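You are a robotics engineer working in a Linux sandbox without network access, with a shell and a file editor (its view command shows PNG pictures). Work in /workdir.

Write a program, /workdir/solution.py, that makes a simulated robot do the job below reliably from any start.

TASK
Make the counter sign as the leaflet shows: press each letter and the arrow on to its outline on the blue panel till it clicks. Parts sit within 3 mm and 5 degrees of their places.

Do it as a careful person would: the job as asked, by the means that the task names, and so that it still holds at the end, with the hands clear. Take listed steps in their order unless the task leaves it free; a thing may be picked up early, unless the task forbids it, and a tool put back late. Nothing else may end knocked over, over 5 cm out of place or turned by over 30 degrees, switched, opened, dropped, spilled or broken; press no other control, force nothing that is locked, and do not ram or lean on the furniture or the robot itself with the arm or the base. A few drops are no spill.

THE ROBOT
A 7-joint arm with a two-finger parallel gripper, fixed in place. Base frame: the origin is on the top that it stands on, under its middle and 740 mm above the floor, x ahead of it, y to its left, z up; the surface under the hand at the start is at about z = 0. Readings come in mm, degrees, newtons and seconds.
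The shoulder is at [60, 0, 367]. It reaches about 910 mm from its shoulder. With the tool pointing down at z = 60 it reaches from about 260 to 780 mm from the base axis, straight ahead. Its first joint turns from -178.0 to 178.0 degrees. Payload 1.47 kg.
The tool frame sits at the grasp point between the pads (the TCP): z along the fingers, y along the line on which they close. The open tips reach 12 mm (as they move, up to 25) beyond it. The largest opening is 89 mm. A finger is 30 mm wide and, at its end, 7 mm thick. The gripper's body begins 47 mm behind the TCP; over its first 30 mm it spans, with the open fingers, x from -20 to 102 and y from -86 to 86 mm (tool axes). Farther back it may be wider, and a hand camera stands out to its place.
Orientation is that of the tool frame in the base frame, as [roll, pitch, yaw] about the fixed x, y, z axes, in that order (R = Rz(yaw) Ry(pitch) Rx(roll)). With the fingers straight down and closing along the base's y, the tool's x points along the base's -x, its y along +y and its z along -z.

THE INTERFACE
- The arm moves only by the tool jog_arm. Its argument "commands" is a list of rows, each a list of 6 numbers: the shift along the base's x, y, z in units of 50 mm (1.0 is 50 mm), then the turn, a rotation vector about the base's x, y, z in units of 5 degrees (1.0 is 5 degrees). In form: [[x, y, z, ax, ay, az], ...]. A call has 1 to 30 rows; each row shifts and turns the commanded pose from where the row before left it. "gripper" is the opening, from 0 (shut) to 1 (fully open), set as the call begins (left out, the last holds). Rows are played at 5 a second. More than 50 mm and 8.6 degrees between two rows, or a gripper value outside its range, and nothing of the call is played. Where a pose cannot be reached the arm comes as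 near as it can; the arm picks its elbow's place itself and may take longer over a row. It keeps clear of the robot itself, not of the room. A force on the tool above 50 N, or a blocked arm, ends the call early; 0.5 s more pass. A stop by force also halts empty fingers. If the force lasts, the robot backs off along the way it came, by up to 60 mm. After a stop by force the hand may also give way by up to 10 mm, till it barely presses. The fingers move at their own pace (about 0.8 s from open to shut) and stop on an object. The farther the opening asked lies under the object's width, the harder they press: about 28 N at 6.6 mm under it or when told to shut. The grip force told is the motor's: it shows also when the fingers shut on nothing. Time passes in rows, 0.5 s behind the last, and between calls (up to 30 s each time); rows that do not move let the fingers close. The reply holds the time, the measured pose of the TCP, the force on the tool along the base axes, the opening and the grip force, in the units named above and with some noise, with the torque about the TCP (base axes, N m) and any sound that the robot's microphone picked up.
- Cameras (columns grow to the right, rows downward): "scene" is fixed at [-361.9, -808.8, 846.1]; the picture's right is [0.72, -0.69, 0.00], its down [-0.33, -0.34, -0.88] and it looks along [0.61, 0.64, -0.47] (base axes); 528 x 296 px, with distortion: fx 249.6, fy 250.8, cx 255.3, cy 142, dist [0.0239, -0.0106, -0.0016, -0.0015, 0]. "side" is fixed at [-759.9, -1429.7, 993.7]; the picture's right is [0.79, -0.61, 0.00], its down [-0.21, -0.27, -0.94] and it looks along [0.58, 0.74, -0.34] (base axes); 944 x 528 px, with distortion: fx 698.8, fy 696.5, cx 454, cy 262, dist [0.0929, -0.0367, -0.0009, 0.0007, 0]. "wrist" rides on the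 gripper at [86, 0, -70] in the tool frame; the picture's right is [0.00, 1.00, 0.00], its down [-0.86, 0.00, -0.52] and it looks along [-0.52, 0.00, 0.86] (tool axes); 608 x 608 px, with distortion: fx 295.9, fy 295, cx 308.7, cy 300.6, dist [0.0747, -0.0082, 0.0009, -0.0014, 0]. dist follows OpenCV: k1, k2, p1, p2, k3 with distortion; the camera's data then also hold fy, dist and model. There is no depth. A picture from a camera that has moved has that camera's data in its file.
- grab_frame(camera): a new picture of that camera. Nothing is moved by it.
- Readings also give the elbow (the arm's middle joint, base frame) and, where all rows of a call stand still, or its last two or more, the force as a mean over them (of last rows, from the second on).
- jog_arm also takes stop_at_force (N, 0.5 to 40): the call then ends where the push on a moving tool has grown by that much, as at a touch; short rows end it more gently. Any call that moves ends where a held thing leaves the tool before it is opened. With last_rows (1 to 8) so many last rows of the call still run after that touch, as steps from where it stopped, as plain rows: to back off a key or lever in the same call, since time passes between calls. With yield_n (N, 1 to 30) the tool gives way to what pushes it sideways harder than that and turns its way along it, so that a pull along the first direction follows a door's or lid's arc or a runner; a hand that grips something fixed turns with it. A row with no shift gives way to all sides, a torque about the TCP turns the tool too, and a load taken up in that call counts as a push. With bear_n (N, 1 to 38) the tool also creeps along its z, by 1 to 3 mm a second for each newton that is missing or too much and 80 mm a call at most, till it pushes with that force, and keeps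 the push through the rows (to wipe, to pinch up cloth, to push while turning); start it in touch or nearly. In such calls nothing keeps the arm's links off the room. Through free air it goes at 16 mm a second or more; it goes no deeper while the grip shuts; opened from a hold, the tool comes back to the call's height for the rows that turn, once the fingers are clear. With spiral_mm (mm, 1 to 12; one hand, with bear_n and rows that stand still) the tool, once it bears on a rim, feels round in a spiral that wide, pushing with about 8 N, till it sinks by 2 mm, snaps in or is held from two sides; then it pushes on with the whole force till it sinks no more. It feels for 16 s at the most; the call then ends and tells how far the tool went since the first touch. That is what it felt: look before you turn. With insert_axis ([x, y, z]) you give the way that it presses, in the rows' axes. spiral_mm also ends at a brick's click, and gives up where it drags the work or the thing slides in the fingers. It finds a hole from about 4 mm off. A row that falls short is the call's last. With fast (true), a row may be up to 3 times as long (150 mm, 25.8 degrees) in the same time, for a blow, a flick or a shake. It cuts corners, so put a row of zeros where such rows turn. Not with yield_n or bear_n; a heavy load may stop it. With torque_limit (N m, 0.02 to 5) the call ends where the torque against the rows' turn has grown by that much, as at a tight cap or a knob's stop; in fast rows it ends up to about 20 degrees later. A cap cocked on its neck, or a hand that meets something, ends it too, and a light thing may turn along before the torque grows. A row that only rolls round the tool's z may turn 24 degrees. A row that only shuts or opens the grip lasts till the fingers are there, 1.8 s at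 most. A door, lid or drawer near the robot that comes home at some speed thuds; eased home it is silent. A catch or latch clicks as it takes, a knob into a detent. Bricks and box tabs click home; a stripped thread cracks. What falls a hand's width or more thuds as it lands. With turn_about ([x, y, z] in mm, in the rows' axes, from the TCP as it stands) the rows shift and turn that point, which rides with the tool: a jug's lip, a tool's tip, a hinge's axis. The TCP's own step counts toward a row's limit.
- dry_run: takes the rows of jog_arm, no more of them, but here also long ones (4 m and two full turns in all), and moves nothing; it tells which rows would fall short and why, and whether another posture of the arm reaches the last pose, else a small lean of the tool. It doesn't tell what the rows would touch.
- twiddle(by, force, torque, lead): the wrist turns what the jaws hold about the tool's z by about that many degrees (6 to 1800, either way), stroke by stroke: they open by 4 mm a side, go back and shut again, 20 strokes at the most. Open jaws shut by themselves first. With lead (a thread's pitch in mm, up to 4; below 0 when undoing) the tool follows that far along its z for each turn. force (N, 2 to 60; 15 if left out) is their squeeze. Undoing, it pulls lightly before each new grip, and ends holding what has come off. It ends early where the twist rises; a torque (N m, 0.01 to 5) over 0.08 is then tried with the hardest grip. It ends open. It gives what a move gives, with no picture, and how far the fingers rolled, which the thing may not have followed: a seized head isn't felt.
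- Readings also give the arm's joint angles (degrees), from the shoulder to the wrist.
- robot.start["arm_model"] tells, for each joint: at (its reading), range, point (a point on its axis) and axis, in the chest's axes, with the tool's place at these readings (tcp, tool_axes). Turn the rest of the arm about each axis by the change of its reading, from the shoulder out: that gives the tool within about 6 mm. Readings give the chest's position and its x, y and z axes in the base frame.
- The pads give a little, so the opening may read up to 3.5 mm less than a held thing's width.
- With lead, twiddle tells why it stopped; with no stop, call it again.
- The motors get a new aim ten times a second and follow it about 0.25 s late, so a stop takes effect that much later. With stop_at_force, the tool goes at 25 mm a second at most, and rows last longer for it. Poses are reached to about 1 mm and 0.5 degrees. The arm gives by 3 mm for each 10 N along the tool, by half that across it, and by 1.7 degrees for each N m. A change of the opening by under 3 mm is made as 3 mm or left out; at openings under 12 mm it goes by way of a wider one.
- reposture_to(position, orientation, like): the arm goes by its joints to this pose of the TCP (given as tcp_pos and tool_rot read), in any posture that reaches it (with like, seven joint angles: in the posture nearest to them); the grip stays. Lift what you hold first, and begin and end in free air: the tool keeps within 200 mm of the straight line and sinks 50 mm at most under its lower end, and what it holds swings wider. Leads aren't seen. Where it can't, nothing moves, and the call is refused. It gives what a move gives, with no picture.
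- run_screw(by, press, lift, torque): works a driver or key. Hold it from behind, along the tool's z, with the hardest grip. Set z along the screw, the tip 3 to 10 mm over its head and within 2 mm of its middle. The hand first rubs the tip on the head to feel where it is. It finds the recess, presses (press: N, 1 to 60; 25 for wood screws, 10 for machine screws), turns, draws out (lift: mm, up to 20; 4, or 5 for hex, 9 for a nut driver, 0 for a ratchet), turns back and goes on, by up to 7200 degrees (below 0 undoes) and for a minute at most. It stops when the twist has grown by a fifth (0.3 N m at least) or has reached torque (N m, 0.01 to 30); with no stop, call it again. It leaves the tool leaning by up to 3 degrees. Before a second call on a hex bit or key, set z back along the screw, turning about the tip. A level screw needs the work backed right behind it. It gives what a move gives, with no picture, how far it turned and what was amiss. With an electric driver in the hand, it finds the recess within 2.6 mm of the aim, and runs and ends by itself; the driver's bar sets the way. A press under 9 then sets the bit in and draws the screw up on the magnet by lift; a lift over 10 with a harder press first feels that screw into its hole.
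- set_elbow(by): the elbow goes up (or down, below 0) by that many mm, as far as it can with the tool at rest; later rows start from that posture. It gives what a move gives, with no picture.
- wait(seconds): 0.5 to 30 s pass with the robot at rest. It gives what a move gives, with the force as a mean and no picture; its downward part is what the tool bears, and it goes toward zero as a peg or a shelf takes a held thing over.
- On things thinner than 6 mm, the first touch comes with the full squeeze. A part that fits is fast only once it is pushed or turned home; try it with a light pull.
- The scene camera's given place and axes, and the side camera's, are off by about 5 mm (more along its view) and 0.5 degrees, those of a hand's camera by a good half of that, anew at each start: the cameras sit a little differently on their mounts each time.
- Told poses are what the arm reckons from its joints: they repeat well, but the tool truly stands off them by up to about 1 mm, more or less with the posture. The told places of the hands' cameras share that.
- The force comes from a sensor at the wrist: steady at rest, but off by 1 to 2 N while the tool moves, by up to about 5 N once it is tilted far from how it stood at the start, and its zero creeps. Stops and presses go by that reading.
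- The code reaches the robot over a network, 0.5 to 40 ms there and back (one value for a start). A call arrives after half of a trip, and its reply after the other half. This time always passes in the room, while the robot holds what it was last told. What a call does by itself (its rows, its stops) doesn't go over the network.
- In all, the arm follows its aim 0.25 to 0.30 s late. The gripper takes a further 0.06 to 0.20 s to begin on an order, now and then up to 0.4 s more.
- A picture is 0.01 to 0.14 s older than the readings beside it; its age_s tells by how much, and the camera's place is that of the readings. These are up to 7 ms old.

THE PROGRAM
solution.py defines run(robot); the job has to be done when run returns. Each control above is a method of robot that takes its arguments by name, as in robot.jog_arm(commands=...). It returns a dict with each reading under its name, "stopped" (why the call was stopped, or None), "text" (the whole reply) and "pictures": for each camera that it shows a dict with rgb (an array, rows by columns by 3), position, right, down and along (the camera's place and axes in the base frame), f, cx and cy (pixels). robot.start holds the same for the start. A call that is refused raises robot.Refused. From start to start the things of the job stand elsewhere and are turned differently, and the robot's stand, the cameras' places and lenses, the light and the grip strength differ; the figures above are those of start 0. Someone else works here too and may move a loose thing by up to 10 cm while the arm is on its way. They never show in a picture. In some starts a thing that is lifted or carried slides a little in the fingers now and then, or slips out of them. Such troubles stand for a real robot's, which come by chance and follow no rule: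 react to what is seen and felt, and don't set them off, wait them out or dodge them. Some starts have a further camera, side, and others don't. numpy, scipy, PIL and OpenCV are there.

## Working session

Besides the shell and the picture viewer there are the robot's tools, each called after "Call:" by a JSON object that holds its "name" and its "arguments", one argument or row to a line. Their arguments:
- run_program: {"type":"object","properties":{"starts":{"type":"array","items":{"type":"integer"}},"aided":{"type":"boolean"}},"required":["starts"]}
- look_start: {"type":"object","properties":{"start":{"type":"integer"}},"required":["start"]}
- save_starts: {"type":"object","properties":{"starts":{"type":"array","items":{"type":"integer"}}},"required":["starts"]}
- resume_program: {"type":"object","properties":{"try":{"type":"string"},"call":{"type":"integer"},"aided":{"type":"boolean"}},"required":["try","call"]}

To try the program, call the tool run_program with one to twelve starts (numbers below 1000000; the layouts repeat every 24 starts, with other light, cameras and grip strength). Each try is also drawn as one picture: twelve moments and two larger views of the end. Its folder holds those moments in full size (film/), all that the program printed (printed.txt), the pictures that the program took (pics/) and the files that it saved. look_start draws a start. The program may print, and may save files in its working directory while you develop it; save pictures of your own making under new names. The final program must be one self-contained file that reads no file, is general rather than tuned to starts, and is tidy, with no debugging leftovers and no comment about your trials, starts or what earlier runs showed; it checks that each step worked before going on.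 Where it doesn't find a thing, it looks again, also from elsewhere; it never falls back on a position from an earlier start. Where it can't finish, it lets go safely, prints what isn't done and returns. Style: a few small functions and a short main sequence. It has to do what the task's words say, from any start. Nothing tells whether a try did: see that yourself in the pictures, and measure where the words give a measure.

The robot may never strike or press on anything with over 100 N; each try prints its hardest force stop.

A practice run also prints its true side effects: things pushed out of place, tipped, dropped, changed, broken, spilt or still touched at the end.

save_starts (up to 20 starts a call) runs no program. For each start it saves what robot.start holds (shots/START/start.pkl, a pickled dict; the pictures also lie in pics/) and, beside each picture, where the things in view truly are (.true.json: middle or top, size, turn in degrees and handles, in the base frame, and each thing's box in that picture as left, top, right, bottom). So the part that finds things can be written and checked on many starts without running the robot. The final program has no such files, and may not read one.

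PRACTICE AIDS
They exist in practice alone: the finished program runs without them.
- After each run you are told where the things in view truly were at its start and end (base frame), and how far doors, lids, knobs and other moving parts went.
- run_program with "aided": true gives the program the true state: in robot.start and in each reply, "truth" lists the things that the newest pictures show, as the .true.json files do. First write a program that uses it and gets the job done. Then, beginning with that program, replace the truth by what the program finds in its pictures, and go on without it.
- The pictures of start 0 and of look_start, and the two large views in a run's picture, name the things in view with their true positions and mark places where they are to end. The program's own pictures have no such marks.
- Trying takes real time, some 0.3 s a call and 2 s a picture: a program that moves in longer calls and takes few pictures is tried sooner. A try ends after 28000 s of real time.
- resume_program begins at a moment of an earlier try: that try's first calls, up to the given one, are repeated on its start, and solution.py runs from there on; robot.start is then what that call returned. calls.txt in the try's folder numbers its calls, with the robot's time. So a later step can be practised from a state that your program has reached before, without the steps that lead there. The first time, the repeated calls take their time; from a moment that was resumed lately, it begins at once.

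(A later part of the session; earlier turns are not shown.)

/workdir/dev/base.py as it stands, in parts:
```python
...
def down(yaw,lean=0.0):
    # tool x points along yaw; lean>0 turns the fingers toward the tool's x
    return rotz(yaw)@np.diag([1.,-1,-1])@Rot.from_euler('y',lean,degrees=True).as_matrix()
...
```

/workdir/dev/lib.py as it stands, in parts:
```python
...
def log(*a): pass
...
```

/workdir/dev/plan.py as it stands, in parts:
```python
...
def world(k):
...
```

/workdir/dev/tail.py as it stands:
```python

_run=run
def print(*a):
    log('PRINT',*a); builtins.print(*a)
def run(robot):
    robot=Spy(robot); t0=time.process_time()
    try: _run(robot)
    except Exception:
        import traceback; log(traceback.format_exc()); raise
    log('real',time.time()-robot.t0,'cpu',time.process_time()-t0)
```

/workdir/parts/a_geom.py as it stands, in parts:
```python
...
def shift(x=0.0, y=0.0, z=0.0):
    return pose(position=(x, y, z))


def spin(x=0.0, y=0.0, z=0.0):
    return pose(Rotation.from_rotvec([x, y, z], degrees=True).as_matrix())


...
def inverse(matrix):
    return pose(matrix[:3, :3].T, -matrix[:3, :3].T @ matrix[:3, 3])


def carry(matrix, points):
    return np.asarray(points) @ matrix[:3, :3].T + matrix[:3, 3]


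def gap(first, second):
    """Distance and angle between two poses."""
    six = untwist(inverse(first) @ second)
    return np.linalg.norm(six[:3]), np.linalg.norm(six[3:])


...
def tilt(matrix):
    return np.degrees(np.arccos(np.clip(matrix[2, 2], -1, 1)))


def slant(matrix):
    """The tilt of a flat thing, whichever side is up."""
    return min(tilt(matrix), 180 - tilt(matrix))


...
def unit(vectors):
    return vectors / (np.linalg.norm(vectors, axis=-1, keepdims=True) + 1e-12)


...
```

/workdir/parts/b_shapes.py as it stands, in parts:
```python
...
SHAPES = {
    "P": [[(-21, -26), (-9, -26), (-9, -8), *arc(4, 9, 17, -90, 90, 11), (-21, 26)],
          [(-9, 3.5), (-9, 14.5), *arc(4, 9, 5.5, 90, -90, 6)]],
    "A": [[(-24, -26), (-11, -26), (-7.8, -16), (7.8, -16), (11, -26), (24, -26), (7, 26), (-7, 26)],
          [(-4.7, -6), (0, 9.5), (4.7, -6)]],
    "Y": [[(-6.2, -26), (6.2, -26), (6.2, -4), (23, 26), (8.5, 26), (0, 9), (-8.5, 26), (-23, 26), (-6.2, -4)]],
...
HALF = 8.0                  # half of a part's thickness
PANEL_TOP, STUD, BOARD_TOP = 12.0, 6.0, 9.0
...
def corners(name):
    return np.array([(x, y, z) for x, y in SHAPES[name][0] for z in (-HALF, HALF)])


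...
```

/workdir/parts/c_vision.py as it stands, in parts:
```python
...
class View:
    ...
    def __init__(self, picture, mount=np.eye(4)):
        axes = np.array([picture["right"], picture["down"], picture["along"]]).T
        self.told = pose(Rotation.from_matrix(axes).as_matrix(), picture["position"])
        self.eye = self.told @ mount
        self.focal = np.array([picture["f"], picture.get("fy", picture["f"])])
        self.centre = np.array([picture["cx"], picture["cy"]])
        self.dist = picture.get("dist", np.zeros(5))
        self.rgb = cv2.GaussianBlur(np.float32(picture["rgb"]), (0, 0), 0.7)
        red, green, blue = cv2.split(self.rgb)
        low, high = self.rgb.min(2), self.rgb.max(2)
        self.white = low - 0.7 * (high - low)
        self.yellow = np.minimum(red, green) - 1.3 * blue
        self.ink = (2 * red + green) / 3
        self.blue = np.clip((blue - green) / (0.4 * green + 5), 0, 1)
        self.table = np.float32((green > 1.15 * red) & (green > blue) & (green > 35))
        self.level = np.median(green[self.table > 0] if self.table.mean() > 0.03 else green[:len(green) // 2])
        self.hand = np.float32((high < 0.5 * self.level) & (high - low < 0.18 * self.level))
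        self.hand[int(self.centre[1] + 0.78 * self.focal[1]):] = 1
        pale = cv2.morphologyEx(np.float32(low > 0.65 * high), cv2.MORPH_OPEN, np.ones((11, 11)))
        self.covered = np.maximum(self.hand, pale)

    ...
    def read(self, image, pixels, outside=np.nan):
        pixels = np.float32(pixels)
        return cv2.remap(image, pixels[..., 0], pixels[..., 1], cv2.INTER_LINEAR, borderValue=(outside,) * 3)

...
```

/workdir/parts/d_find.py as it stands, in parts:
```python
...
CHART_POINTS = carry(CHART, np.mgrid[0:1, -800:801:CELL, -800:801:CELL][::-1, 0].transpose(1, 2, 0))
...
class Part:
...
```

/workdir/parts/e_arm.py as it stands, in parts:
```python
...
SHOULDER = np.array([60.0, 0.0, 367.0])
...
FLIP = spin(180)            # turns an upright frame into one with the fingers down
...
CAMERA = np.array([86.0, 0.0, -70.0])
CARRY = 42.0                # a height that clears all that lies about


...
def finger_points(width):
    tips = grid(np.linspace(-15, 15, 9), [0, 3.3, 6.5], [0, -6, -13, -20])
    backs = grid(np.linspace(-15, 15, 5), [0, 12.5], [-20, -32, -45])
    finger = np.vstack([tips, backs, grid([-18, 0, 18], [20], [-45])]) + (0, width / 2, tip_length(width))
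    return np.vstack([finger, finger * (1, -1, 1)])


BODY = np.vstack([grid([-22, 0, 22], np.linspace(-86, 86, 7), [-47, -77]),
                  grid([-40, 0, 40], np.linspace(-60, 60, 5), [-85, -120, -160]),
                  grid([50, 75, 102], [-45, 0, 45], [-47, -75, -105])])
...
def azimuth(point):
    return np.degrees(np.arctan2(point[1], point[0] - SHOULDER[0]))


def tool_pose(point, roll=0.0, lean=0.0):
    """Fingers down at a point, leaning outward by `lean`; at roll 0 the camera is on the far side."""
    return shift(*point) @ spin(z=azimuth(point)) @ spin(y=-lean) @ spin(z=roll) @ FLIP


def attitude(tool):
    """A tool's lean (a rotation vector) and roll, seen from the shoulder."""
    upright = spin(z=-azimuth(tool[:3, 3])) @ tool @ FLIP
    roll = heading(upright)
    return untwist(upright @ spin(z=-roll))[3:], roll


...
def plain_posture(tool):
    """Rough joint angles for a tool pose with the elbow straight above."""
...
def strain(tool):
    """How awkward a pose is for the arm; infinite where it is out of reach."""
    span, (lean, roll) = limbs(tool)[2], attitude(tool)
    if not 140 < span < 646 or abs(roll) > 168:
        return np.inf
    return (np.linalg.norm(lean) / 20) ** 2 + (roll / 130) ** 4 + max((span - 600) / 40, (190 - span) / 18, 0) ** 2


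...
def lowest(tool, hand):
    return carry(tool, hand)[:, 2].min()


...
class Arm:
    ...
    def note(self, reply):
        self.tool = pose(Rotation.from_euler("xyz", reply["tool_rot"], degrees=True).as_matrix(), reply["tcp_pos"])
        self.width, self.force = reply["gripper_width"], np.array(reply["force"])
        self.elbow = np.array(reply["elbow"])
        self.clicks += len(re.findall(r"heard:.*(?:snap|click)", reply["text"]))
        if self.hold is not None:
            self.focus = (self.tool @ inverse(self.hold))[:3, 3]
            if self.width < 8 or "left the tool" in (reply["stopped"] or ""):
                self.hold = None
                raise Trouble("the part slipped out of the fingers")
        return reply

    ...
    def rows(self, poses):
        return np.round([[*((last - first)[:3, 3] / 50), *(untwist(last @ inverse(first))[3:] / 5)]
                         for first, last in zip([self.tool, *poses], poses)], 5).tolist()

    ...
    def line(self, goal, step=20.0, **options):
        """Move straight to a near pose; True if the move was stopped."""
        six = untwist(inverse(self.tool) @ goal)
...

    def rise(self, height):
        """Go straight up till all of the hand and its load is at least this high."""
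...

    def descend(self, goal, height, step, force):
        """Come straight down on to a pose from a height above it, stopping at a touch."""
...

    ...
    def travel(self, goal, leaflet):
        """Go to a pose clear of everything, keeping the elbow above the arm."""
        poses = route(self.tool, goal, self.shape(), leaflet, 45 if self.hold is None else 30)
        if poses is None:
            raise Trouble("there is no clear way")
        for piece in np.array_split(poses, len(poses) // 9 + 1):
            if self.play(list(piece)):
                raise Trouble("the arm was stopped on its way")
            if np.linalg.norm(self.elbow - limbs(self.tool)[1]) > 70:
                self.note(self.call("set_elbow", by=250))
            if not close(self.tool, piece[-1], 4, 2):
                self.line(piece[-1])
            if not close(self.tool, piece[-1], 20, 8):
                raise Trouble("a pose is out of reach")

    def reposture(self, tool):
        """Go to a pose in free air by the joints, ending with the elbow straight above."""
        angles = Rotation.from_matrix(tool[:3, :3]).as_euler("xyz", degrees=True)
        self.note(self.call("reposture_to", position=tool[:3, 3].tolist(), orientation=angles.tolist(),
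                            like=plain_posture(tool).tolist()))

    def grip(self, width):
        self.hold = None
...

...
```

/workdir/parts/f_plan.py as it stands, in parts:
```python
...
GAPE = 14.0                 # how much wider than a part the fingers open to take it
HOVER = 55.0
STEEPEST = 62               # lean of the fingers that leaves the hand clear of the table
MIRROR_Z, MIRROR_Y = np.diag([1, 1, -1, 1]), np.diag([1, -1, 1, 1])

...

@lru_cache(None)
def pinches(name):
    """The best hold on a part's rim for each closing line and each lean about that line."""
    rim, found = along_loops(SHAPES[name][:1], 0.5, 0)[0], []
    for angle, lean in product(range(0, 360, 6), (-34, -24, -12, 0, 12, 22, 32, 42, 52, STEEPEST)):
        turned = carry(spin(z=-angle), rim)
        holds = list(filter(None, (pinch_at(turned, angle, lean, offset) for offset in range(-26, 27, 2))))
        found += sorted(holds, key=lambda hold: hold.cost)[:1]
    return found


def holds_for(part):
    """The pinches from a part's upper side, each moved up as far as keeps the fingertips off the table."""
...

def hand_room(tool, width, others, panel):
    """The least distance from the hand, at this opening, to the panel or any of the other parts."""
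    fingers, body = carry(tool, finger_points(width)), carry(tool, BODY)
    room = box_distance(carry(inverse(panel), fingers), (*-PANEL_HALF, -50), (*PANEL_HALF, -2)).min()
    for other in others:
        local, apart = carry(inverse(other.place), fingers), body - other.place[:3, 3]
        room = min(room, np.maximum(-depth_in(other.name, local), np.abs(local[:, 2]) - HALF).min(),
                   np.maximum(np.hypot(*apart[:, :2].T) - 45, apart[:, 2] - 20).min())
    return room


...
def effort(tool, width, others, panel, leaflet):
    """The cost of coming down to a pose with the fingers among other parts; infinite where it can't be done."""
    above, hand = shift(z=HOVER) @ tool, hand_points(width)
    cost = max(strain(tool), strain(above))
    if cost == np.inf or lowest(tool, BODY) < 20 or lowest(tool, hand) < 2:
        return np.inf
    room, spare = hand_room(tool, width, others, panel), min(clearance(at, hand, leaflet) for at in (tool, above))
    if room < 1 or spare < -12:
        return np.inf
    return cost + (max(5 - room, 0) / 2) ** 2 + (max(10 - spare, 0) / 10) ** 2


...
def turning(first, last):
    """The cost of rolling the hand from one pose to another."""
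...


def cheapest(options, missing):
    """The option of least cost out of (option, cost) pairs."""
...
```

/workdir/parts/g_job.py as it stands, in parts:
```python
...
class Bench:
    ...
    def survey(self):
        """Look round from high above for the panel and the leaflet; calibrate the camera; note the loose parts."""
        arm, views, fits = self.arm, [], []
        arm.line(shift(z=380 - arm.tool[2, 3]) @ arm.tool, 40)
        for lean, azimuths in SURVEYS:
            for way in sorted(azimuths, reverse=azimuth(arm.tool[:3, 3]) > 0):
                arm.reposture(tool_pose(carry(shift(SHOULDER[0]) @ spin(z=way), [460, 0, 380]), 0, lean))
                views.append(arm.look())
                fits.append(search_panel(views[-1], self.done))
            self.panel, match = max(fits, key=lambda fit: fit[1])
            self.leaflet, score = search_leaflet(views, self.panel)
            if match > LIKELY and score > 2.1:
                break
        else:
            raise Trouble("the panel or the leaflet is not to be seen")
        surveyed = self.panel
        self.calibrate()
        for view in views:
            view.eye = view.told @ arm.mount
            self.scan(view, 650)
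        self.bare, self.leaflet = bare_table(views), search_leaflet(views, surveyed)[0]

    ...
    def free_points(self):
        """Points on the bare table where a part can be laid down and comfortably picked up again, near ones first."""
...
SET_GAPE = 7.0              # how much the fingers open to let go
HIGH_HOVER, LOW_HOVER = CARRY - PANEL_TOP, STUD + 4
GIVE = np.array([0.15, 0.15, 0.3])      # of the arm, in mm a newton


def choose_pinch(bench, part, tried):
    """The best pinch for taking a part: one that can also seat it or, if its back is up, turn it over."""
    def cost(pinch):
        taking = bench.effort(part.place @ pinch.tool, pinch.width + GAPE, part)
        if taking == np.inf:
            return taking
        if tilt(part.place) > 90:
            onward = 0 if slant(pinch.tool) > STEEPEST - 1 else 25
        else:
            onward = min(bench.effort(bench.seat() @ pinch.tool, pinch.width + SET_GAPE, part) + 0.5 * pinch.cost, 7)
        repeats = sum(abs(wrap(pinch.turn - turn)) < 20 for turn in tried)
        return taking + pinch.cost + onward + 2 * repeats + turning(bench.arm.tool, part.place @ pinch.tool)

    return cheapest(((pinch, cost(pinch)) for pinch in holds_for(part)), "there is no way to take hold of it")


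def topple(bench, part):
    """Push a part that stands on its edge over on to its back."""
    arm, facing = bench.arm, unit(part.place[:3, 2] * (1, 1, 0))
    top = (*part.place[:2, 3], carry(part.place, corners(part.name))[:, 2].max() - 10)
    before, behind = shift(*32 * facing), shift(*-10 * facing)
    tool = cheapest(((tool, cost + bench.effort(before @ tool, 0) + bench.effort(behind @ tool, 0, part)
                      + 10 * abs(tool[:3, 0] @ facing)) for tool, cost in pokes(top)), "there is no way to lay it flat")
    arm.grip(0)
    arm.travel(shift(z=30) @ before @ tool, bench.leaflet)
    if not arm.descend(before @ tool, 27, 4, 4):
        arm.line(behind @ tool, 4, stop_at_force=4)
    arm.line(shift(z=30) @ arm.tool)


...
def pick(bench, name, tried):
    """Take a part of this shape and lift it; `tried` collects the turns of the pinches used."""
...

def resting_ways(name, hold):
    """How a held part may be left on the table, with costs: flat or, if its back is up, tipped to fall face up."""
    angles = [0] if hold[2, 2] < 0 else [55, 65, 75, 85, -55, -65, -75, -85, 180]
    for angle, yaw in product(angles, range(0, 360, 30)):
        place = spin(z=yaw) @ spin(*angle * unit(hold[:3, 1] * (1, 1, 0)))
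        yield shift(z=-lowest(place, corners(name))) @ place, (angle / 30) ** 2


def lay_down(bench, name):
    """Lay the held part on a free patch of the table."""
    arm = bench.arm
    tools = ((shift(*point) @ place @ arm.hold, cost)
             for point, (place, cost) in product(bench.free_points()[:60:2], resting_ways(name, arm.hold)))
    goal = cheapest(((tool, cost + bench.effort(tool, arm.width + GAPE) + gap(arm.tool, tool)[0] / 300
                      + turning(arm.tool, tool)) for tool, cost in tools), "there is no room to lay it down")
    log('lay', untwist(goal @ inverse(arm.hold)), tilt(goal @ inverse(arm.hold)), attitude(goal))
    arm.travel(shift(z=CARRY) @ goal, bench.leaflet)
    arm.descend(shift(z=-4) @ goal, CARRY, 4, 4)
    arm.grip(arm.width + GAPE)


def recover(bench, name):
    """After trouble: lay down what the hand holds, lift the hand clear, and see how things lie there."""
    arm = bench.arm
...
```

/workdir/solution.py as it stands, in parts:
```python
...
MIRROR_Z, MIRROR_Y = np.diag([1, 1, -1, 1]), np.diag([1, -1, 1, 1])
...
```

View /tmp/m.png

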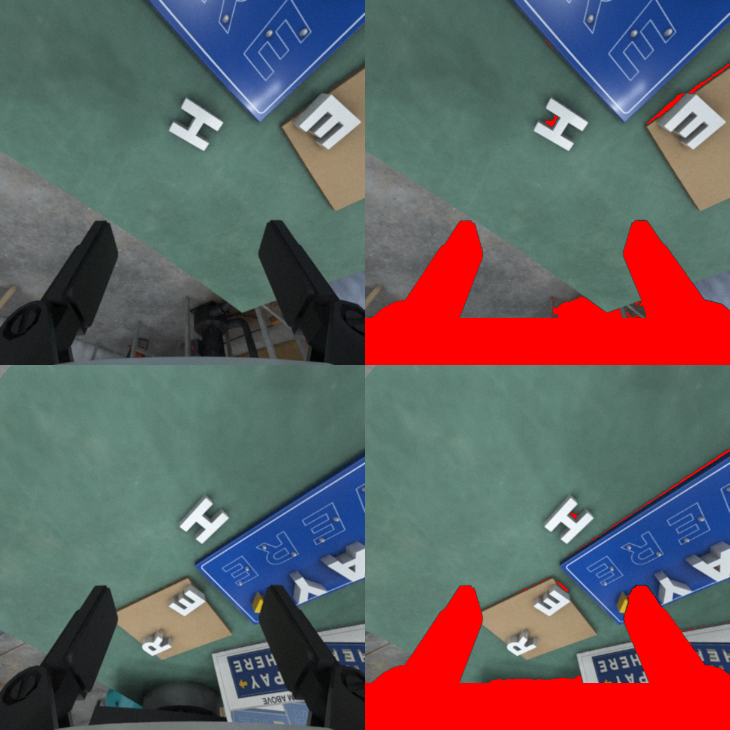

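```bash
cd /workdir; cp -r parts /tmp/parts_v012; python3 - <<'E'
import re
def sub(f,a,b):
    s=open(f).read(); assert s.count(a)==1,(f,a,s.count(a)); open(f,'w').write(s.replace(a,b))
sub('parts/c_vision.py','''        self.hand = np.float32((high < 0.5 * self.level) & (high - low < 0.18 * self.level))
        self.hand[int(self.centre[1] + 0.78 * self.focal[1]):] = 1
''','''        dark = ndimage.binary_opening((high < 0.5 * self.level) & (high - low < 0.18 * self.level), iterations=3)
        dark[int(self.centre[1] + 0.78 * self.focal[1]):] = True
        patches = ndimage.label(dark)[0]
        self.hand = np.float32(patches == patches[-1, 0])       # the dark patch that joins the picture's foot
''')
sub('parts/b_shapes.py','''@lru_cache(None)
def prism_edges''','''@lru_cache(None)
def stances(name):
    """Rotations that set a part on its rim, a little short of upright when it comes from lying face down."""
    hull = cv2.convexHull(np.float32(SHAPES[name][0]))[:, 0]
    sides = [(first, last, unit(last - first)) for first, last in zip(hull, np.roll(hull, -1, 0))]
    return [spin(97) @ spin(z=-np.degrees(np.arctan2(way[1], way[0])))
            for first, last, way in sides if first @ way < -8 and last @ way > 8]


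@lru_cache(None)
def prism_edges''')
sub('parts/e_arm.py','''    if not 140 < span < 646 or abs(roll) > 168:
        return np.inf
    return (np.linalg.norm(lean) / 20) ** 2 + (roll / 130) ** 4 + max((span - 600) / 40, (190 - span) / 18, 0) ** 2
''','''    if not 140 < span < 646 or abs(roll) > 168 or abs(lean[0]) > 36:
        return np.inf
    folded, bent_back = max((span - 600) / 40, (190 - span) / 18, 0), min(plain_posture(tool)[5], 0) / 10
    return (np.linalg.norm(lean) / 20) ** 2 + (roll / 130) ** 4 + folded ** 2 + bent_back ** 2
''')
sub('parts/e_arm.py','''def attitude(tool):''','''def lookout(way, lean):
    """A pose high above everything, towards an azimuth."""
    return tool_pose(carry(shift(SHOULDER[0]) @ spin(z=way), [460, 0, HIGH]), 0, lean)


def attitude(tool):''')
sub('parts/e_arm.py','''CARRY = 42.0                # a height that clears all that lies about
''','''CARRY, HIGH = 42.0, 380.0   # heights that clear all that lies about, and all that stands
''')
sub('parts/e_arm.py','''        self.elbow = np.array(reply["elbow"])
''','''        self.elbow, self.joints = np.array(reply["elbow"]), np.array(reply["joint angles"])
''')
sub('parts/e_arm.py','''        """Go to a pose clear of everything, keeping the elbow above the arm."""
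''','''        """Go to a pose clear of everything, keeping the elbow above the arm and the joints unwound."""
        if self.hold is None and np.abs(self.joints[[2, 4]]).max() > 65:
            self.look_out(azimuth(self.tool[:3, 3]), 0)
''')
sub('parts/e_arm.py','''    def reposture(self, tool):
        """Go to a pose in free air by the joints, ending with the elbow straight above."""
        angles''','''    def look_out(self, way, lean):
        """Go straight up and then by the joints to a lookout, ending with the elbow straight above."""
        if self.tool[2, 3] < HIGH - 10:
            self.line(shift(z=HIGH - self.tool[2, 3]) @ self.tool, 40)
        tool = lookout(way, lean)
        angles''')
sub('parts/g_job.py','''        arm.line(shift(z=380 - arm.tool[2, 3]) @ arm.tool, 40)
''','')
sub('parts/g_job.py','''arm.reposture(tool_pose(carry(shift(SHOULDER[0]) @ spin(z=way), [460, 0, 380]), 0, lean))''','''arm.look_out(way, lean)''')
sub('parts/f_plan.py','''STEEPEST = 62               # lean of the fingers that leaves the hand clear of the table
''','')
sub('parts/f_plan.py','(-34, -24, -12, 0, 12, 22, 32, 42, 52, STEEPEST)','(-32, -24, -12, 0, 12, 22, 32, 42, 52)')
sub('parts/f_plan.py','lowest(tool, BODY) < 20','lowest(tool, BODY) < 13')
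sub('parts/g_job.py','''            onward = 0 if slant(pinch.tool) > STEEPEST - 1 else 25
''','''            onward = min(25, *(standing_cost(part.name, stance, pinch) for stance in stances(part.name)))
''')
sub('parts/g_job.py','''def choose_pinch(bench''','''def standing_cost(name, stance, pinch):
    """The cost of setting a part on its rim with a pinch, wherever that may be done."""
    tool = resting(name, stance) @ pinch.tool
    if lowest(tool, BODY) < 15 or lowest(tool, finger_points(pinch.width + GAPE)) < 4:
        return np.inf
    return (tilt(tool @ FLIP) / 20) ** 2 + (tool[2, 1] / 0.1) ** 2


def choose_pinch(bench''')
sub('parts/g_job.py','''def resting_ways(name, hold):
    """How a held part may be left on the table, with costs: flat or, if its back is up, tipped to fall face up."""
    angles = [0] if hold[2, 2] < 0 else [55, 65, 75, 85, -55, -65, -75, -85, 180]
    for angle, yaw in product(angles, range(0, 360, 30)):
        place = spin(z=yaw) @ spin(*angle * unit(hold[:3, 1] * (1, 1, 0)))
        yield shift(z=-lowest(place, corners(name))) @ place, (angle / 30) ** 2


def lay_down(bench, name):
    """Lay the held part on a free patch of the table."""
    arm = bench.arm
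    tools = ((shift(*point) @ place @ arm.hold, cost)
             for point, (place, cost) in product(bench.free_points()[:60:2], resting_ways(name, arm.hold)))
''','''def resting_ways(name, hold):
    """How a held part may be left on the table, with costs: flat or, if it is held by its back, on its rim."""
    ways = [(np.eye(4), 0)] if hold[2, 2] < 0 else [(FLIP, 30), *((stance, 0) for stance in stances(name))]
    return [(spin(z=yaw) @ resting(name, way), cost) for (way, cost), yaw in product(ways, range(0, 360, 20))]


def lay_down(bench, name):
    """Lay the held part on a free patch of the table, turning it face up if it can."""
    arm = bench.arm
    tools = ((shift(*point) @ place @ arm.hold, cost)
             for point, (place, cost) in product(bench.free_points()[:90:3], resting_ways(name, arm.hold)))
''')
sub('parts/g_job.py','''    arm.descend(shift(z=-4) @ goal, CARRY, 4, 4)
    arm.grip(arm.width + GAPE)
''','''    arm.descend(shift(z=-4) @ goal, CARRY, 4, 4)
    part = Part(name, arm.tool @ inverse(arm.hold), 1)
    arm.grip(arm.width + GAPE)
    if slant(part.place) > 70:
        topple(bench, part)
''')
sub('parts/g_job.py','''    arm.grip(0)
    arm.travel(shift(z=30) @ before @ tool, bench.leaflet)
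    if not arm.descend(before @ tool, 27, 4, 4):
''','''    bench.loose = [other for other in bench.loose if other is not part]
    arm.rise(STANDING)
    arm.grip(0)
    arm.travel(shift(z=STANDING - top[2]) @ before @ tool, bench.leaflet)
    if not arm.descend(before @ tool, STANDING - top[2], 4, 4):
''')
sub('parts/g_job.py','''HIGH_HOVER, LOW_HOVER = CARRY - PANEL_TOP, STUD + 4
''','''HIGH_HOVER, LOW_HOVER = CARRY - PANEL_TOP, STUD + 4
STANDING = 80.0             # a height that clears a part on its rim
''')
sub('parts/f_plan.py','''def hand_room(''','''def resting(name, rotation):
    """A part's pose when it is turned like this and touches the table."""
    return shift(z=-lowest(rotation, corners(name))) @ rotation


def hand_room(''')
E
cat dev/lib.py; grep -n "import" parts/a_geom.py
```

```text
import glob,pickle,sys,time,json
def log(*a): pass
for _f in sorted(glob.glob('/workdir/parts/*.py')): exec(compile(open(_f).read(),_f,'exec'))
sys.path.insert(0,'/workdir/dev')
from mont import mont
np.set_printoptions(suppress=True,precision=2,linewidth=200)
def tname(t): return 'arrow' if t['name']=='sign arrow' else t['name'][-1].upper() if t['name'].startswith('letter ') else None
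def overlay(view,name,T,size=300,txt='',half=None):
    pts,pix,ways,off,tr,fr=part_edges(view,name,T,2)
    c=view.pixels(T[:3,3]); h=half or 45*view.focal[0]/np.linalg.norm(T[:3,3]-view.eye[:3,3])*1.1; k=size/2/h
    im=cv2.warpAffine(np.uint8(view.rgb[...,::-1]),np.array([[k,0,size/2-k*c[0]],[0,k,size/2-k*c[1]]]),(size,size),flags=cv2.INTER_CUBIC)
    for p,o,t in zip(pix,off,tr):
        cv2.circle(im,tuple(np.int32((p-c)*k+size/2+.5)),1,(0,200,0) if t>.3 and abs(o)<.8 else (0,0,255),-1)
    cv2.putText(im,txt,(2,12),0,.4,(255,255,0),1); return im
from load import load
exec(open('/workdir/dev/layouts.py').read())
2:import re
3:from dataclasses import dataclass
4:from functools import lru_cache
5:from itertools import product
7:import cv2
8:import numpy as np
9:from scipy import ndimage
10:from scipy.optimize import least_squares
11:from scipy.spatial.transform import Rotation
```

```bash
cd /workdir; cat > dev/spoil.py <<'E'

_fit_step,_choose,_ways,_topple=fit_step,choose_pinch,resting_ways,topple
def steep(bench,part,tried):
    return cheapest(((p,bench.effort(part.place@p.tool,p.width+GAPE,part)+p.cost+min(25,*(standing_cost(part.name,spin(-14)@s,p) for s in stances(part.name)))+turning(bench.arm.tool,part.place@p.tool)) for p in holds_for(part)),'none')
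def wrong_ways(name,hold):
    ways=[(np.eye(4),30),*((spin(-14)@s,0) for s in stances(name))]
    return [(spin(z=yaw)@resting(name,way),cost) for (way,cost),yaw in product(ways,range(0,360,20))]
def wrong_topple(bench,part):
    part.place=part.place@MIRROR_Z; _topple(bench,part)
def fit_step(bench,name):
    global choose_pinch,resting_ways,topple
    choose_pinch,resting_ways,topple=steep,wrong_ways,wrong_topple
    log('SPOIL',name)
    try: pick(bench,name,[])
    except Trouble as t: log('spoil failed',t)
    recover(bench,name)
    choose_pinch,resting_ways,topple=_choose,_ways,_topple
    log('SPOILT',name)
    _fit_step(bench,name)
E
cat > /tmp/t.py <<'E'
exec(open('/workdir/dev/plan.py').read().split("if __name__")[0])
rng=np.random.default_rng(0)
print({n:len(stances(n)) for n in SHAPES})
for k in (0,3,12):
    b=world(k); b.loose=b.loose[:4]; pts=b.free_points()
    for n in SHAPES:
        t0=time.time()
        pt=pts[rng.integers(len(pts))]; part=Part(n,shift(*pt[:2],8)@spin(z=rng.uniform(0,360))@FLIP,1,True); b.loose.append(part)
        p=choose_pinch(b,part,[]); g=part.place@p.tool; b.loose.remove(part); t1=time.time()
        b.arm.tool=g; hold=p.tool
        tools=[(shift(*point)@place@hold,cost) for point,(place,cost) in product(b.free_points()[:90:3],resting_ways(n,hold))]
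        goal=cheapest(((tool,cost+b.effort(tool,p.width+GAPE)+gap(g,tool)[0]/300+turning(g,tool)) for tool,cost in tools),'x')
        print(k,n,pt[:2],'pinch',p.turn,round(slant(p.tool)),round(p.width),round(p.cost,1),*[np.round(a) for a in attitude(g)],'| lay tilt',round(tilt(goal@inverse(hold))),goal[:3,3].round(),*[np.round(a) for a in attitude(goal)],'q6',plain_posture(goal)[5].round(),'t',round(t1-t0,1),round(time.time()-t1,1))
E
python3 /tmp/t.py
```

```text
{'P': 1, 'A': 3, 'Y': 3, 'arrow': 4, 'H': 4, 'E': 4, 'R': 3}
0 P [-276.  480.] pinch 0 0 34 0.2 [-0.  0.  0.] -27.0 | lay tilt 180 [-269.  489.   27.] [-0.  0.  0.] -24.0 q6 34.0 t 1.3 0.9
0 A [-148. -480.] pinch 180 0 52 0.0 [ 0. -0. -0.] -52.0 | lay tilt 180 [-148. -480.   26.] [ 0. -0.  0.] -47.0 q6 25.0 t 1.1 1.4
0 Y [428. 320.] pinch 180 0 52 0.0 [0. 0. 0.] 72.0 | lay tilt 180 [428. 320.  26.] [0. 0. 0.] 59.0 q6 20.0 t 1.1 1.4
0 arrow [588. 128.] pinch 222 24 38 3.1 [-24.  -1.  -0.] 92.0 | lay tilt 97 [354. 256.  32.] [32. 49. -0.] 152.0 q6 86.0 t 1.2 1.7
0 H [-276.    0.] pinch 90 24 42 2.1 [ 3. 24. -0.] -7.0 | lay tilt 97 [-264.   21.   30.] [-33.  49.   0.] -146.0 q6 75.0 t 1.1 1.7
0 E [-180. -416.] pinch 90 42 38 1.1 [-29.  30.  -0.] -136.0 | lay tilt 97 [-168. -419.   52.] [32. 26.  0.] -52.0 q6 63.0 t 1.2 1.6
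0 R [-276. -160.] pinch 90 24 42 2.4 [ 1. 24.  0.] -2.0 | lay tilt 97 [-265. -157.   39.] [35. 48. -0.] 144.0 q6 80.0 t 1.2 1.5
3 P [-372.  416.] pinch 270 0 42 0.2 [ 0.  0. -0.] -46.0 | lay tilt 180 [-372.  408.   27.] [0. 0. 0.] -47.0 q6 35.0 t 0.2 0.9
3 A [ 44. 512.] pinch 0 0 52 0.0 [-0.  0.  0.] -80.0 | lay tilt 180 [ 44. 512.  26.] [-0.  0.  0.] -52.0 q6 23.0 t 0.1 1.4
3 Y [-404. -224.] pinch 0 0 52 0.0 [-0. -0.  0.] 57.0 | lay tilt 180 [-404. -224.   26.] [-0. -0.  0.] 54.0 q6 24.0 t 0.1 1.4
3 arrow [-372.  288.] pinch 138 24 38 3.1 [-11.  22.   0.] 26.0 | lay tilt 97 [-318.  243.   32.] [34. 48.  0.] 140.0 q6 97.0 t 0.3 1.7
3 H [ 44. 320.] pinch 90 24 42 2.1 [-5. 23.  0.] 12.0 | lay tilt 97 [ 29. 337.  30.] [-34.  48.  -0.] -145.0 q6 77.0 t 0.1 1.8
3 E [204. 288.] pinch 84 24 39 4.5 [-2. 24. -0.] 5.0 | lay tilt 97 [165. 307.  52.] [-35.  48.  -0.] -137.0 q6 76.0 t 0.2 1.7
3 R [140. 512.] pinch 180 24 52 2.5 [-23.  -7.   0.] 107.0 | lay tilt 97 [ 89. 398.  39.] [36. 47. -0.] 146.0 q6 85.0 t 0.2 1.5
12 P [460. 160.] pinch 270 0 42 0.2 [ 0.  0. -0.] -51.0 | lay tilt 180 [453. 164.  27.] [0. 0. 0.] -53.0 q6 13.0 t 0.3 1.0
12 A [588. 320.] pinch 180 0 52 0.0 [ 0.  0. -0.] 22.0 | lay tilt 180 [588. 320.  26.] [ 0.  0. -0.] 29.0 q6 38.0 t 0.1 1.5
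12 Y [  12. -384.] pinch 180 0 52 0.0 [ 0.  0. -0.] 55.0 | lay tilt 180 [  12. -384.   26.] [ 0.  0. -0.] 57.0 q6 8.0 t 0.1 1.4
12 arrow [-180.  416.] pinch 222 24 38 3.1 [-7. 23. -0.] 16.0 | lay tilt 97 [-101.  398.   32.] [-35.  48.  -0.] -139.0 q6 91.0 t 0.3 1.8
12 H [-404.  -32.] pinch 270 52 42 0.6 [23. 46.  0.] 153.0 | lay tilt 97 [-411.  -51.   37.] [-28.  14.  -0.] 64.0 q6 42.0 t 0.1 1.8
12 E [-500.  128.] pinch 84 24 39 4.5 [ 7. 23.  0.] -16.0 | lay tilt 97 [-328.  221.   52.] [-35.  47.  -0.] -136.0 q6 95.0 t 0.2 1.8
12 R [-308. -416.] pinch 180 24 52 2.5 [-24.   0.  -0.] 90.0 | lay tilt 97 [-231. -291.   39.] [35. 47.  0.] 147.0 q6 88.0 t 0.2 1.6
```

```bash
cd /workdir; cat > /tmp/t2.py <<'E'
exec(open('/workdir/dev/plan.py').read().split("if __name__")[0])
for n in ('P','A','Y','arrow'):
    part=Part(n,shift(450,0,8)@FLIP,1,True); rows=[]
    for p in holds_for(part):
        for i,s in enumerate(stances(n)):
            tool=resting(n,s)@p.tool; tl=tilt(tool@FLIP)
            if tl<66: rows.append((p.cost+(tl/20)**2+(tool[2,1]/.2)**2,i,p.turn,round(slant(p.tool)),round(p.width),round(p.cost,1),round(tl),round(tool[2,1],2),'body',round(lowest(tool,BODY)),'fing',round(lowest(tool,finger_points(p.width+GAPE))),'pickbody',round(lowest(part.place@p.tool,BODY))))
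    print(n)
    for r in sorted(rows)[:14]: print('  ',round(r[0],1),*r[1:])
E
python3 /tmp/t2.py
```

```text
P
   3.2 0 180 52 34 0.8 31 -0.0 body 26 fing 11 pickbody 41
   4.6 0 186 52 53 1.8 31 0.1 body 2 fing -10 pickbody 40
   5.1 0 180 42 52 0.9 41 -0.0 body -15 fing -8 pickbody 50
   6.1 0 192 52 53 2.3 33 0.21 body -3 fing -14 pickbody 40
   6.4 0 186 42 53 1.8 41 0.1 body -20 fing -12 pickbody 50
   7.3 0 180 32 52 0.8 51 -0.0 body -36 fing -10 pickbody 58
   7.9 0 192 42 53 2.3 42 0.21 body -24 fing -16 pickbody 50
   8.6 0 186 32 53 1.8 51 0.1 body -40 fing -14 pickbody 58
   9.9 0 180 22 52 0.6 61 -0.0 body -55 fing -12 pickbody 65
   10.1 0 192 32 53 2.3 52 0.21 body -44 fing -18 pickbody 58
   10.5 0 0 32 52 4.0 51 0.0 body 26 fing -10 pickbody 16
   11.1 0 0 24 52 2.4 59 0.0 body 15 fing -13 pickbody 31
   11.4 0 186 22 53 1.8 61 0.1 body -58 fing -14 pickbody 65
   11.8 0 6 32 53 5.0 51 -0.1 body 17 fing -14 pickbody 16
A
   5.3 0 270 52 48 2.9 31 -0.0 body 2 fing -11 pickbody 41
   6.4 1 30 52 61 2.7 33 0.2 body -3 fing -13 pickbody 39
   6.4 2 150 52 61 2.7 33 -0.2 body -3 fing -13 pickbody 39
   7.0 0 288 52 46 1.6 35 0.31 body -6 fing -17 pickbody 41
   7.0 0 252 52 46 1.6 35 -0.31 body -6 fing -17 pickbody 41
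   7.1 0 270 42 48 2.9 41 -0.0 body -20 fing -13 pickbody 50
   8.2 1 30 42 61 2.7 42 0.2 body -24 fing -15 pickbody 49
   8.2 2 150 42 61 2.7 42 -0.2 body -24 fing -15 pickbody 49
   8.9 0 288 42 46 1.8 44 0.31 body -27 fing -19 pickbody 51
   8.9 0 252 42 46 1.8 44 -0.31 body -27 fing -19 pickbody 51
   9.4 0 270 32 48 2.9 51 -0.0 body -41 fing -15 pickbody 59
   10.4 1 30 32 61 2.7 52 0.2 body -44 fing -17 pickbody 57
   10.4 2 150 32 61 2.7 52 -0.2 body -44 fing -17 pickbody 57
   11.0 0 288 32 46 1.6 53 0.31 body -47 fing -21 pickbody 59
Y
   5.5 1 90 52 46 3.1 31 -0.0 body 2 fing -11 pickbody 41
   6.8 2 210 52 60 3.0 33 0.21 body -4 fing -14 pickbody 39
   6.8 0 330 52 60 3.0 33 -0.21 body -4 fing -14 pickbody 39
   7.3 1 90 42 46 3.1 41 -0.0 body -19 fing -14 pickbody 51
   8.5 2 210 42 60 3.0 42 0.21 body -25 fing -16 pickbody 49
   8.5 0 330 42 60 3.0 42 -0.21 body -25 fing -16 pickbody 49
   9.6 1 90 32 46 3.1 51 -0.0 body -40 fing -15 pickbody 59
   9.8 0 0 52 52 4.4 35 0.31 body -5 fing -16 pickbody 40
   9.8 2 180 52 52 4.4 35 -0.31 body -5 fing -16 pickbody 40
   10.8 2 210 32 60 3.0 52 0.21 body -45 fing -18 pickbody 57
   10.8 0 330 32 60 3.0 52 -0.21 body -45 fing -18 pickbody 57
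   11.5 0 0 42 52 4.4 44 0.31 body -26 fing -18 pickbody 50
   11.5 2 180 42 52 4.4 44 -0.31 body -26 fing -18 pickbody 50
   12.4 1 90 22 46 3.1 61 -0.0 body -58 fing -15 pickbody 66
arrow
   4.1 1 318 52 38 1.5 31 0.07 body 26 fing 12 pickbody 41
   4.1 2 42 52 38 1.5 31 -0.07 body 26 fing 12 pickbody 41
   5.8 1 318 42 38 1.5 41 0.07 body 2 fing 7 pickbody 51
   5.8 2 42 42 38 1.5 41 -0.07 body 2 fing 7 pickbody 51
   6.0 2 48 52 33 3.6 31 0.03 body -2 fing -17 pickbody 42
   6.0 1 312 52 33 3.6 31 -0.03 body -2 fing -17 pickbody 42
   6.0 3 138 52 38 1.5 34 0.26 body -1 fing -13 pickbody 41
   6.0 0 222 52 38 1.5 34 -0.26 body -1 fing -13 pickbody 41
   6.3 1 324 52 39 2.9 32 0.18 body 25 fing 12 pickbody 41
   6.3 2 36 52 39 2.9 32 -0.18 body 25 fing 12 pickbody 41
   6.6 3 132 52 33 3.4 32 0.15 body 32 fing 19 pickbody 42
   6.6 0 228 52 33 3.4 32 -0.15 body 32 fing 19 pickbody 42
   7.6 3 138 42 38 1.4 43 0.26 body -24 fing -17 pickbody 51
   7.6 0 222 42 38 1.4 43 -0.26 body -24 fing -17 pickbody 51
```

```bash
cd /workdir; python3 - <<'E'
import re
def sub(f,a,b):
    s=open(f).read(); assert s.count(a)==1,(f,a,s.count(a)); open(f,'w').write(s.replace(a,b))
def cut(f,a,b,new=''):
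    s=open(f).read(); i=s.index(a); j=s.index(b,i); open(f,'w').write(s[:i]+new+s[j:])
cut('parts/b_shapes.py','@lru_cache(None)\ndef stances','@lru_cache(None)\ndef prism_edges')
cut('parts/f_plan.py','def resting(','def hand_room(','''def tippings(name, hold, width):
    """Poses in which to let go a part held by its back, with costs: the farther over and the lower, the better."""
    for angle in (64, 72, 80, 88, -64, -72, -80, -88):
        place = spin(*angle * unit(hold[:3, 1] * (1, 1, 0)))
        place = shift(z=-lowest(place, corners(name))) @ place
        if tilt(place @ hold @ FLIP) < 66:
            fall = max(0, 17 - lowest(place @ hold, BODY), 6 - lowest(place @ hold, finger_points(width + GAPE)))
            yield shift(z=fall) @ place, (angle / 25) ** 2 - 6 + (fall / 12) ** 2


''')
cut('parts/g_job.py','def standing_cost','def choose_pinch')
sub('parts/g_job.py','''            onward = min(25, *(standing_cost(part.name, stance, pinch) for stance in stances(part.name)))
''','''            onward = min([35, *(cost + (tilt(place @ pinch.tool @ FLIP) / 25) ** 2
                                for place, cost in tippings(part.name, pinch.tool, pinch.width))])
''')
cut('parts/g_job.py','def resting_ways','def lay_down','''def resting_ways(name, hold, width):
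    """How a held part may be left on the table, with costs: flat or, if it is held by its back, tipped over."""
    ways = [(shift(z=HALF), 0)] if hold[2, 2] < 0 else [(shift(z=HALF) @ FLIP, 40), *tippings(name, hold, width)]
    return [(spin(z=yaw) @ place, cost) for (place, cost), yaw in product(ways, range(0, 360, 20))]


''')
sub('parts/g_job.py','resting_ways(name, arm.hold)))','ways))')
sub('parts/g_job.py','''    arm = bench.arm
    tools = ((shift(*point) @ place @ arm.hold, cost)
             for point, (place, cost) in product(bench.free_points()[:90:3], ways))
''','''    arm, points = bench.arm, bench.free_points()[:90:3]
    tools = ((shift(*point) @ place @ arm.hold, cost)
             for point, (place, cost) in product(points, resting_ways(name, arm.hold, arm.width)))
''')
sub('parts/g_job.py','''    if slant(part.place) > 70:
        topple(bench, part)


''','''    if slant(part.place) > 60:
        topple(bench, part)


''')
sub('parts/g_job.py','''    top = (*part.place[:2, 3], carry(part.place, corners(part.name))[:, 2].max() - 10)
''','''    top = (*part.place[:2, 3], np.ptp(carry(part.place, corners(part.name))[:, 2]) - 20)
''')
E
cat > /tmp/t.py <<'E'
exec(open('/workdir/dev/plan.py').read().split("if __name__")[0])
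rng=np.random.default_rng(0)
for k in (0,3,12):
    b=world(k); b.loose=b.loose[:4]; b.bare[CHART_POINTS[...,0]<100]=0; pts=b.free_points()
    for n in SHAPES:
        t0=time.time()
        pt=pts[rng.integers(len(pts))]; part=Part(n,shift(*pt[:2],8)@spin(z=rng.uniform(0,360))@FLIP,1,True); b.loose.append(part)
        p=choose_pinch(b,part,[]); g=part.place@p.tool; b.loose.remove(part); t1=time.time()
        b.arm.tool=g; hold=p.tool
        tools=[(shift(*point)@place@hold,cost) for point,(place,cost) in product(b.free_points()[:90:3],resting_ways(n,hold,p.width))]
        goal=cheapest(((tool,cost+b.effort(tool,p.width+GAPE)+gap(g,tool)[0]/300+turning(g,tool)) for tool,cost in tools),'x')
        P=goal@inverse(hold)
        print(k,n,pt[:2],'pinch',p.turn,round(slant(p.tool)),round(p.width),round(p.cost,1),*[np.round(a) for a in attitude(g)],'q6',plain_posture(g)[5].round(),'| tilt',round(tilt(P)),'fall',round(lowest(P,corners(n))),goal[:3,3].round(),*[np.round(a) for a in attitude(goal)],'q6',plain_posture(goal)[5].round(),'t',round(t1-t0,1),round(time.time()-t1,1))
E
python3 /tmp/t.py
```

```text
0 P [396. 512.] pinch 324 32 60 4.4 [-31.   8.   0.] 76.0 q6 51.0 | tilt 88 fall 0 [288. 357.  32.] [33. 50.  0.] 147.0 q6 94.0 t 1.3 1.0
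0 A [236. 384.] pinch 252 32 46 4.7 [-26.  18.  -0.] 56.0 q6 44.0 | tilt 88 fall 0 [220. 403.  46.] [36. 48. -0.] 144.0 q6 94.0 t 1.0 1.0
0 Y [588. 128.] pinch 240 32 40 4.7 [-20.  25.  -0.] 39.0 q6 68.0 | tilt 88 fall 7 [294. 348.  30.] [35. 48.  0.] 144.0 q6 90.0 t 1.0 0.9
0 arrow [460. 160.] pinch 270 32 47 4.3 [-19.  26.  -0.] 37.0 q6 55.0 | tilt 88 fall 5 [354. 292.  29.] [34. 49. -0.] 145.0 q6 91.0 t 1.2 0.9
0 H [588. 320.] pinch 0 32 52 4.0 [ 25. -19.  -0.] -127.0 q6 1.0 | tilt 88 fall 0 [368. 310.  36.] [-34.  49.   0.] -145.0 q6 96.0 t 1.1 0.9
0 E [204. 352.] pinch 270 52 38 1.1 [-30.  42.   0.] -144.0 q6 76.0 | tilt 88 fall 0 [194. 356.  51.] [34. 20.  0.] -59.0 q6 42.0 t 1.2 1.9
0 R [236. 352.] pinch 6 52 53 1.9 [-35.  39.  -0.] -138.0 q6 73.0 | tilt 88 fall 2 [225. 353.  47.] [34. 21.  0.] -59.0 q6 43.0 t 1.1 1.8
3 P [ 268. -576.] pinch 144 32 60 4.5 [31. 10. -0.] -73.0 q6 56.0 | tilt 88 fall 11 [196. 339.  28.] [-35.  49.  -0.] -144.0 q6 81.0 t 0.2 0.9
3 A [460. 352.] pinch 90 42 48 2.9 [-36.  22.   0.] -122.0 q6 69.0 | tilt 88 fall 9 [387. 356.  65.] [30. 40.  0.] -37.0 q6 89.0 t 0.1 1.1
3 Y [332. 544.] pinch 300 32 40 4.7 [31. -7. -0.] -102.0 q6 22.0 | tilt 88 fall 7 [251. 404.  30.] [-35.  49.   0.] -145.0 q6 97.0 t 0.1 1.0
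3 arrow [204. 512.] pinch 270 32 47 4.3 [18. 27.  0.] -33.0 q6 72.0 | tilt 88 fall 5 [300. 343.  29.] [-34.  49.   0.] -145.0 q6 91.0 t 0.3 0.9
3 H [620. 192.] pinch 270 32 42 3.7 [32. -2.  0.] -94.0 q6 30.0 | tilt 88 fall 3 [268. 279.  30.] [-36.  48.  -0.] -143.0 q6 78.0 t 0.1 0.9
3 E [588. 160.] pinch 180 32 52 3.7 [22. 23. -0.] -45.0 q6 69.0 | tilt 88 fall 9 [264. 406.  29.] [-36.  48.   0.] -143.0 q6 98.0 t 0.2 1.0
3 R [332. 320.] pinch 324 32 60 4.4 [ 2. 32.  0.] -4.0 q6 62.0 | tilt 88 fall 0 [338. 308.  31.] [-35.  48.  -0.] -144.0 q6 90.0 t 0.2 1.0
12 P [524.  96.] pinch 6 52 53 1.8 [-35.  39.   0.] -138.0 q6 89.0 | tilt 88 fall 1 [541. 115.  47.] [29. 27. -0.] -47.0 q6 68.0 t 0.3 1.7
12 A [588. 128.] pinch 288 32 46 4.7 [29. 12.  0.] -67.0 q6 51.0 | tilt 88 fall 0 [309. 343.  46.] [-34.  50.   0.] -146.0 q6 94.0 t 0.1 0.9
12 Y [556. 224.] pinch 240 32 40 4.7 [ 26. -19.  -0.] -126.0 q6 -4.0 | tilt 88 fall 7 [419. 237.  30.] [-27.  54.   0.] -154.0 q6 100.0 t 0.1 0.9
12 arrow [396. 416.] pinch 270 32 47 4.3 [-20.  25.  -0.] 38.0 q6 70.0 | tilt 88 fall 5 [256. 363.  29.] [32. 51. -0.] 148.0 q6 92.0 t 0.3 0.9
12 H [268. 480.] pinch 90 32 42 3.7 [-32.  -0.  -0.] 90.0 q6 24.0 | tilt 88 fall 3 [224. 364.  30.] [35. 49. -0.] 144.0 q6 87.0 t 0.1 0.9
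12 E [172. 576.] pinch 102 42 40 3.2 [ 35. -24.   0.] 56.0 q6 -12.0 | tilt 88 fall 9 [171. 408.  65.] [-23.  44.   0.] 27.0 q6 85.0 t 0.2 1.1
12 R [204. 480.] pinch 90 32 42 3.9 [12. 30.  0.] -23.0 q6 73.0 | tilt 88 fall 0 [163. 406.  37.] [-34.  50.   0.] -146.0 q6 92.0 t 0.2 0.9
```

```bash
cd /workdir; cat > dev/spoil.py <<'E'

_fit_step,_choose,_ways,_topple=fit_step,choose_pinch,resting_ways,topple
def mtip(name,hold,w): return [(MIRROR_Y@pl@MIRROR_Z,c) for pl,c in tippings(name,MIRROR_Z@hold@MIRROR_Y,w)]
def steep(bench,part,tried):
    return cheapest(((p,bench.effort(part.place@p.tool,p.width+GAPE,part)+p.cost+min([35,*(c+(tilt(pl@p.tool@FLIP)/25)**2 for pl,c in mtip(part.name,p.tool,p.width))])+turning(bench.arm.tool,part.place@p.tool)) for p in holds_for(part)),'none')
def wrong_ways(name,hold,w):
    ways=[(shift(z=HALF),40),*mtip(name,hold,w)]
    return [(spin(z=yaw)@pl,cost) for (pl,cost),yaw in product(ways,range(0,360,20))]
def wrong_topple(bench,part):
    part.place=part.place@MIRROR_Z; _topple(bench,part)
def fit_step(bench,name):
    global choose_pinch,resting_ways,topple
    choose_pinch,resting_ways,topple=steep,wrong_ways,wrong_topple
    log('SPOIL',name)
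    try: pick(bench,name,[])
    except Trouble as t: log('spoil failed',t)
    recover(bench,name)
    choose_pinch,resting_ways,topple=_choose,_ways,_topple
    log('SPOILT',name)
    _fit_step(bench,name)
E
cat parts/*.py dev/hook.py dev/spoil.py dev/tail.py > solution.py; python3 -m pyflakes solution.py
```

```text
python3.13: No module named pyflakes
```

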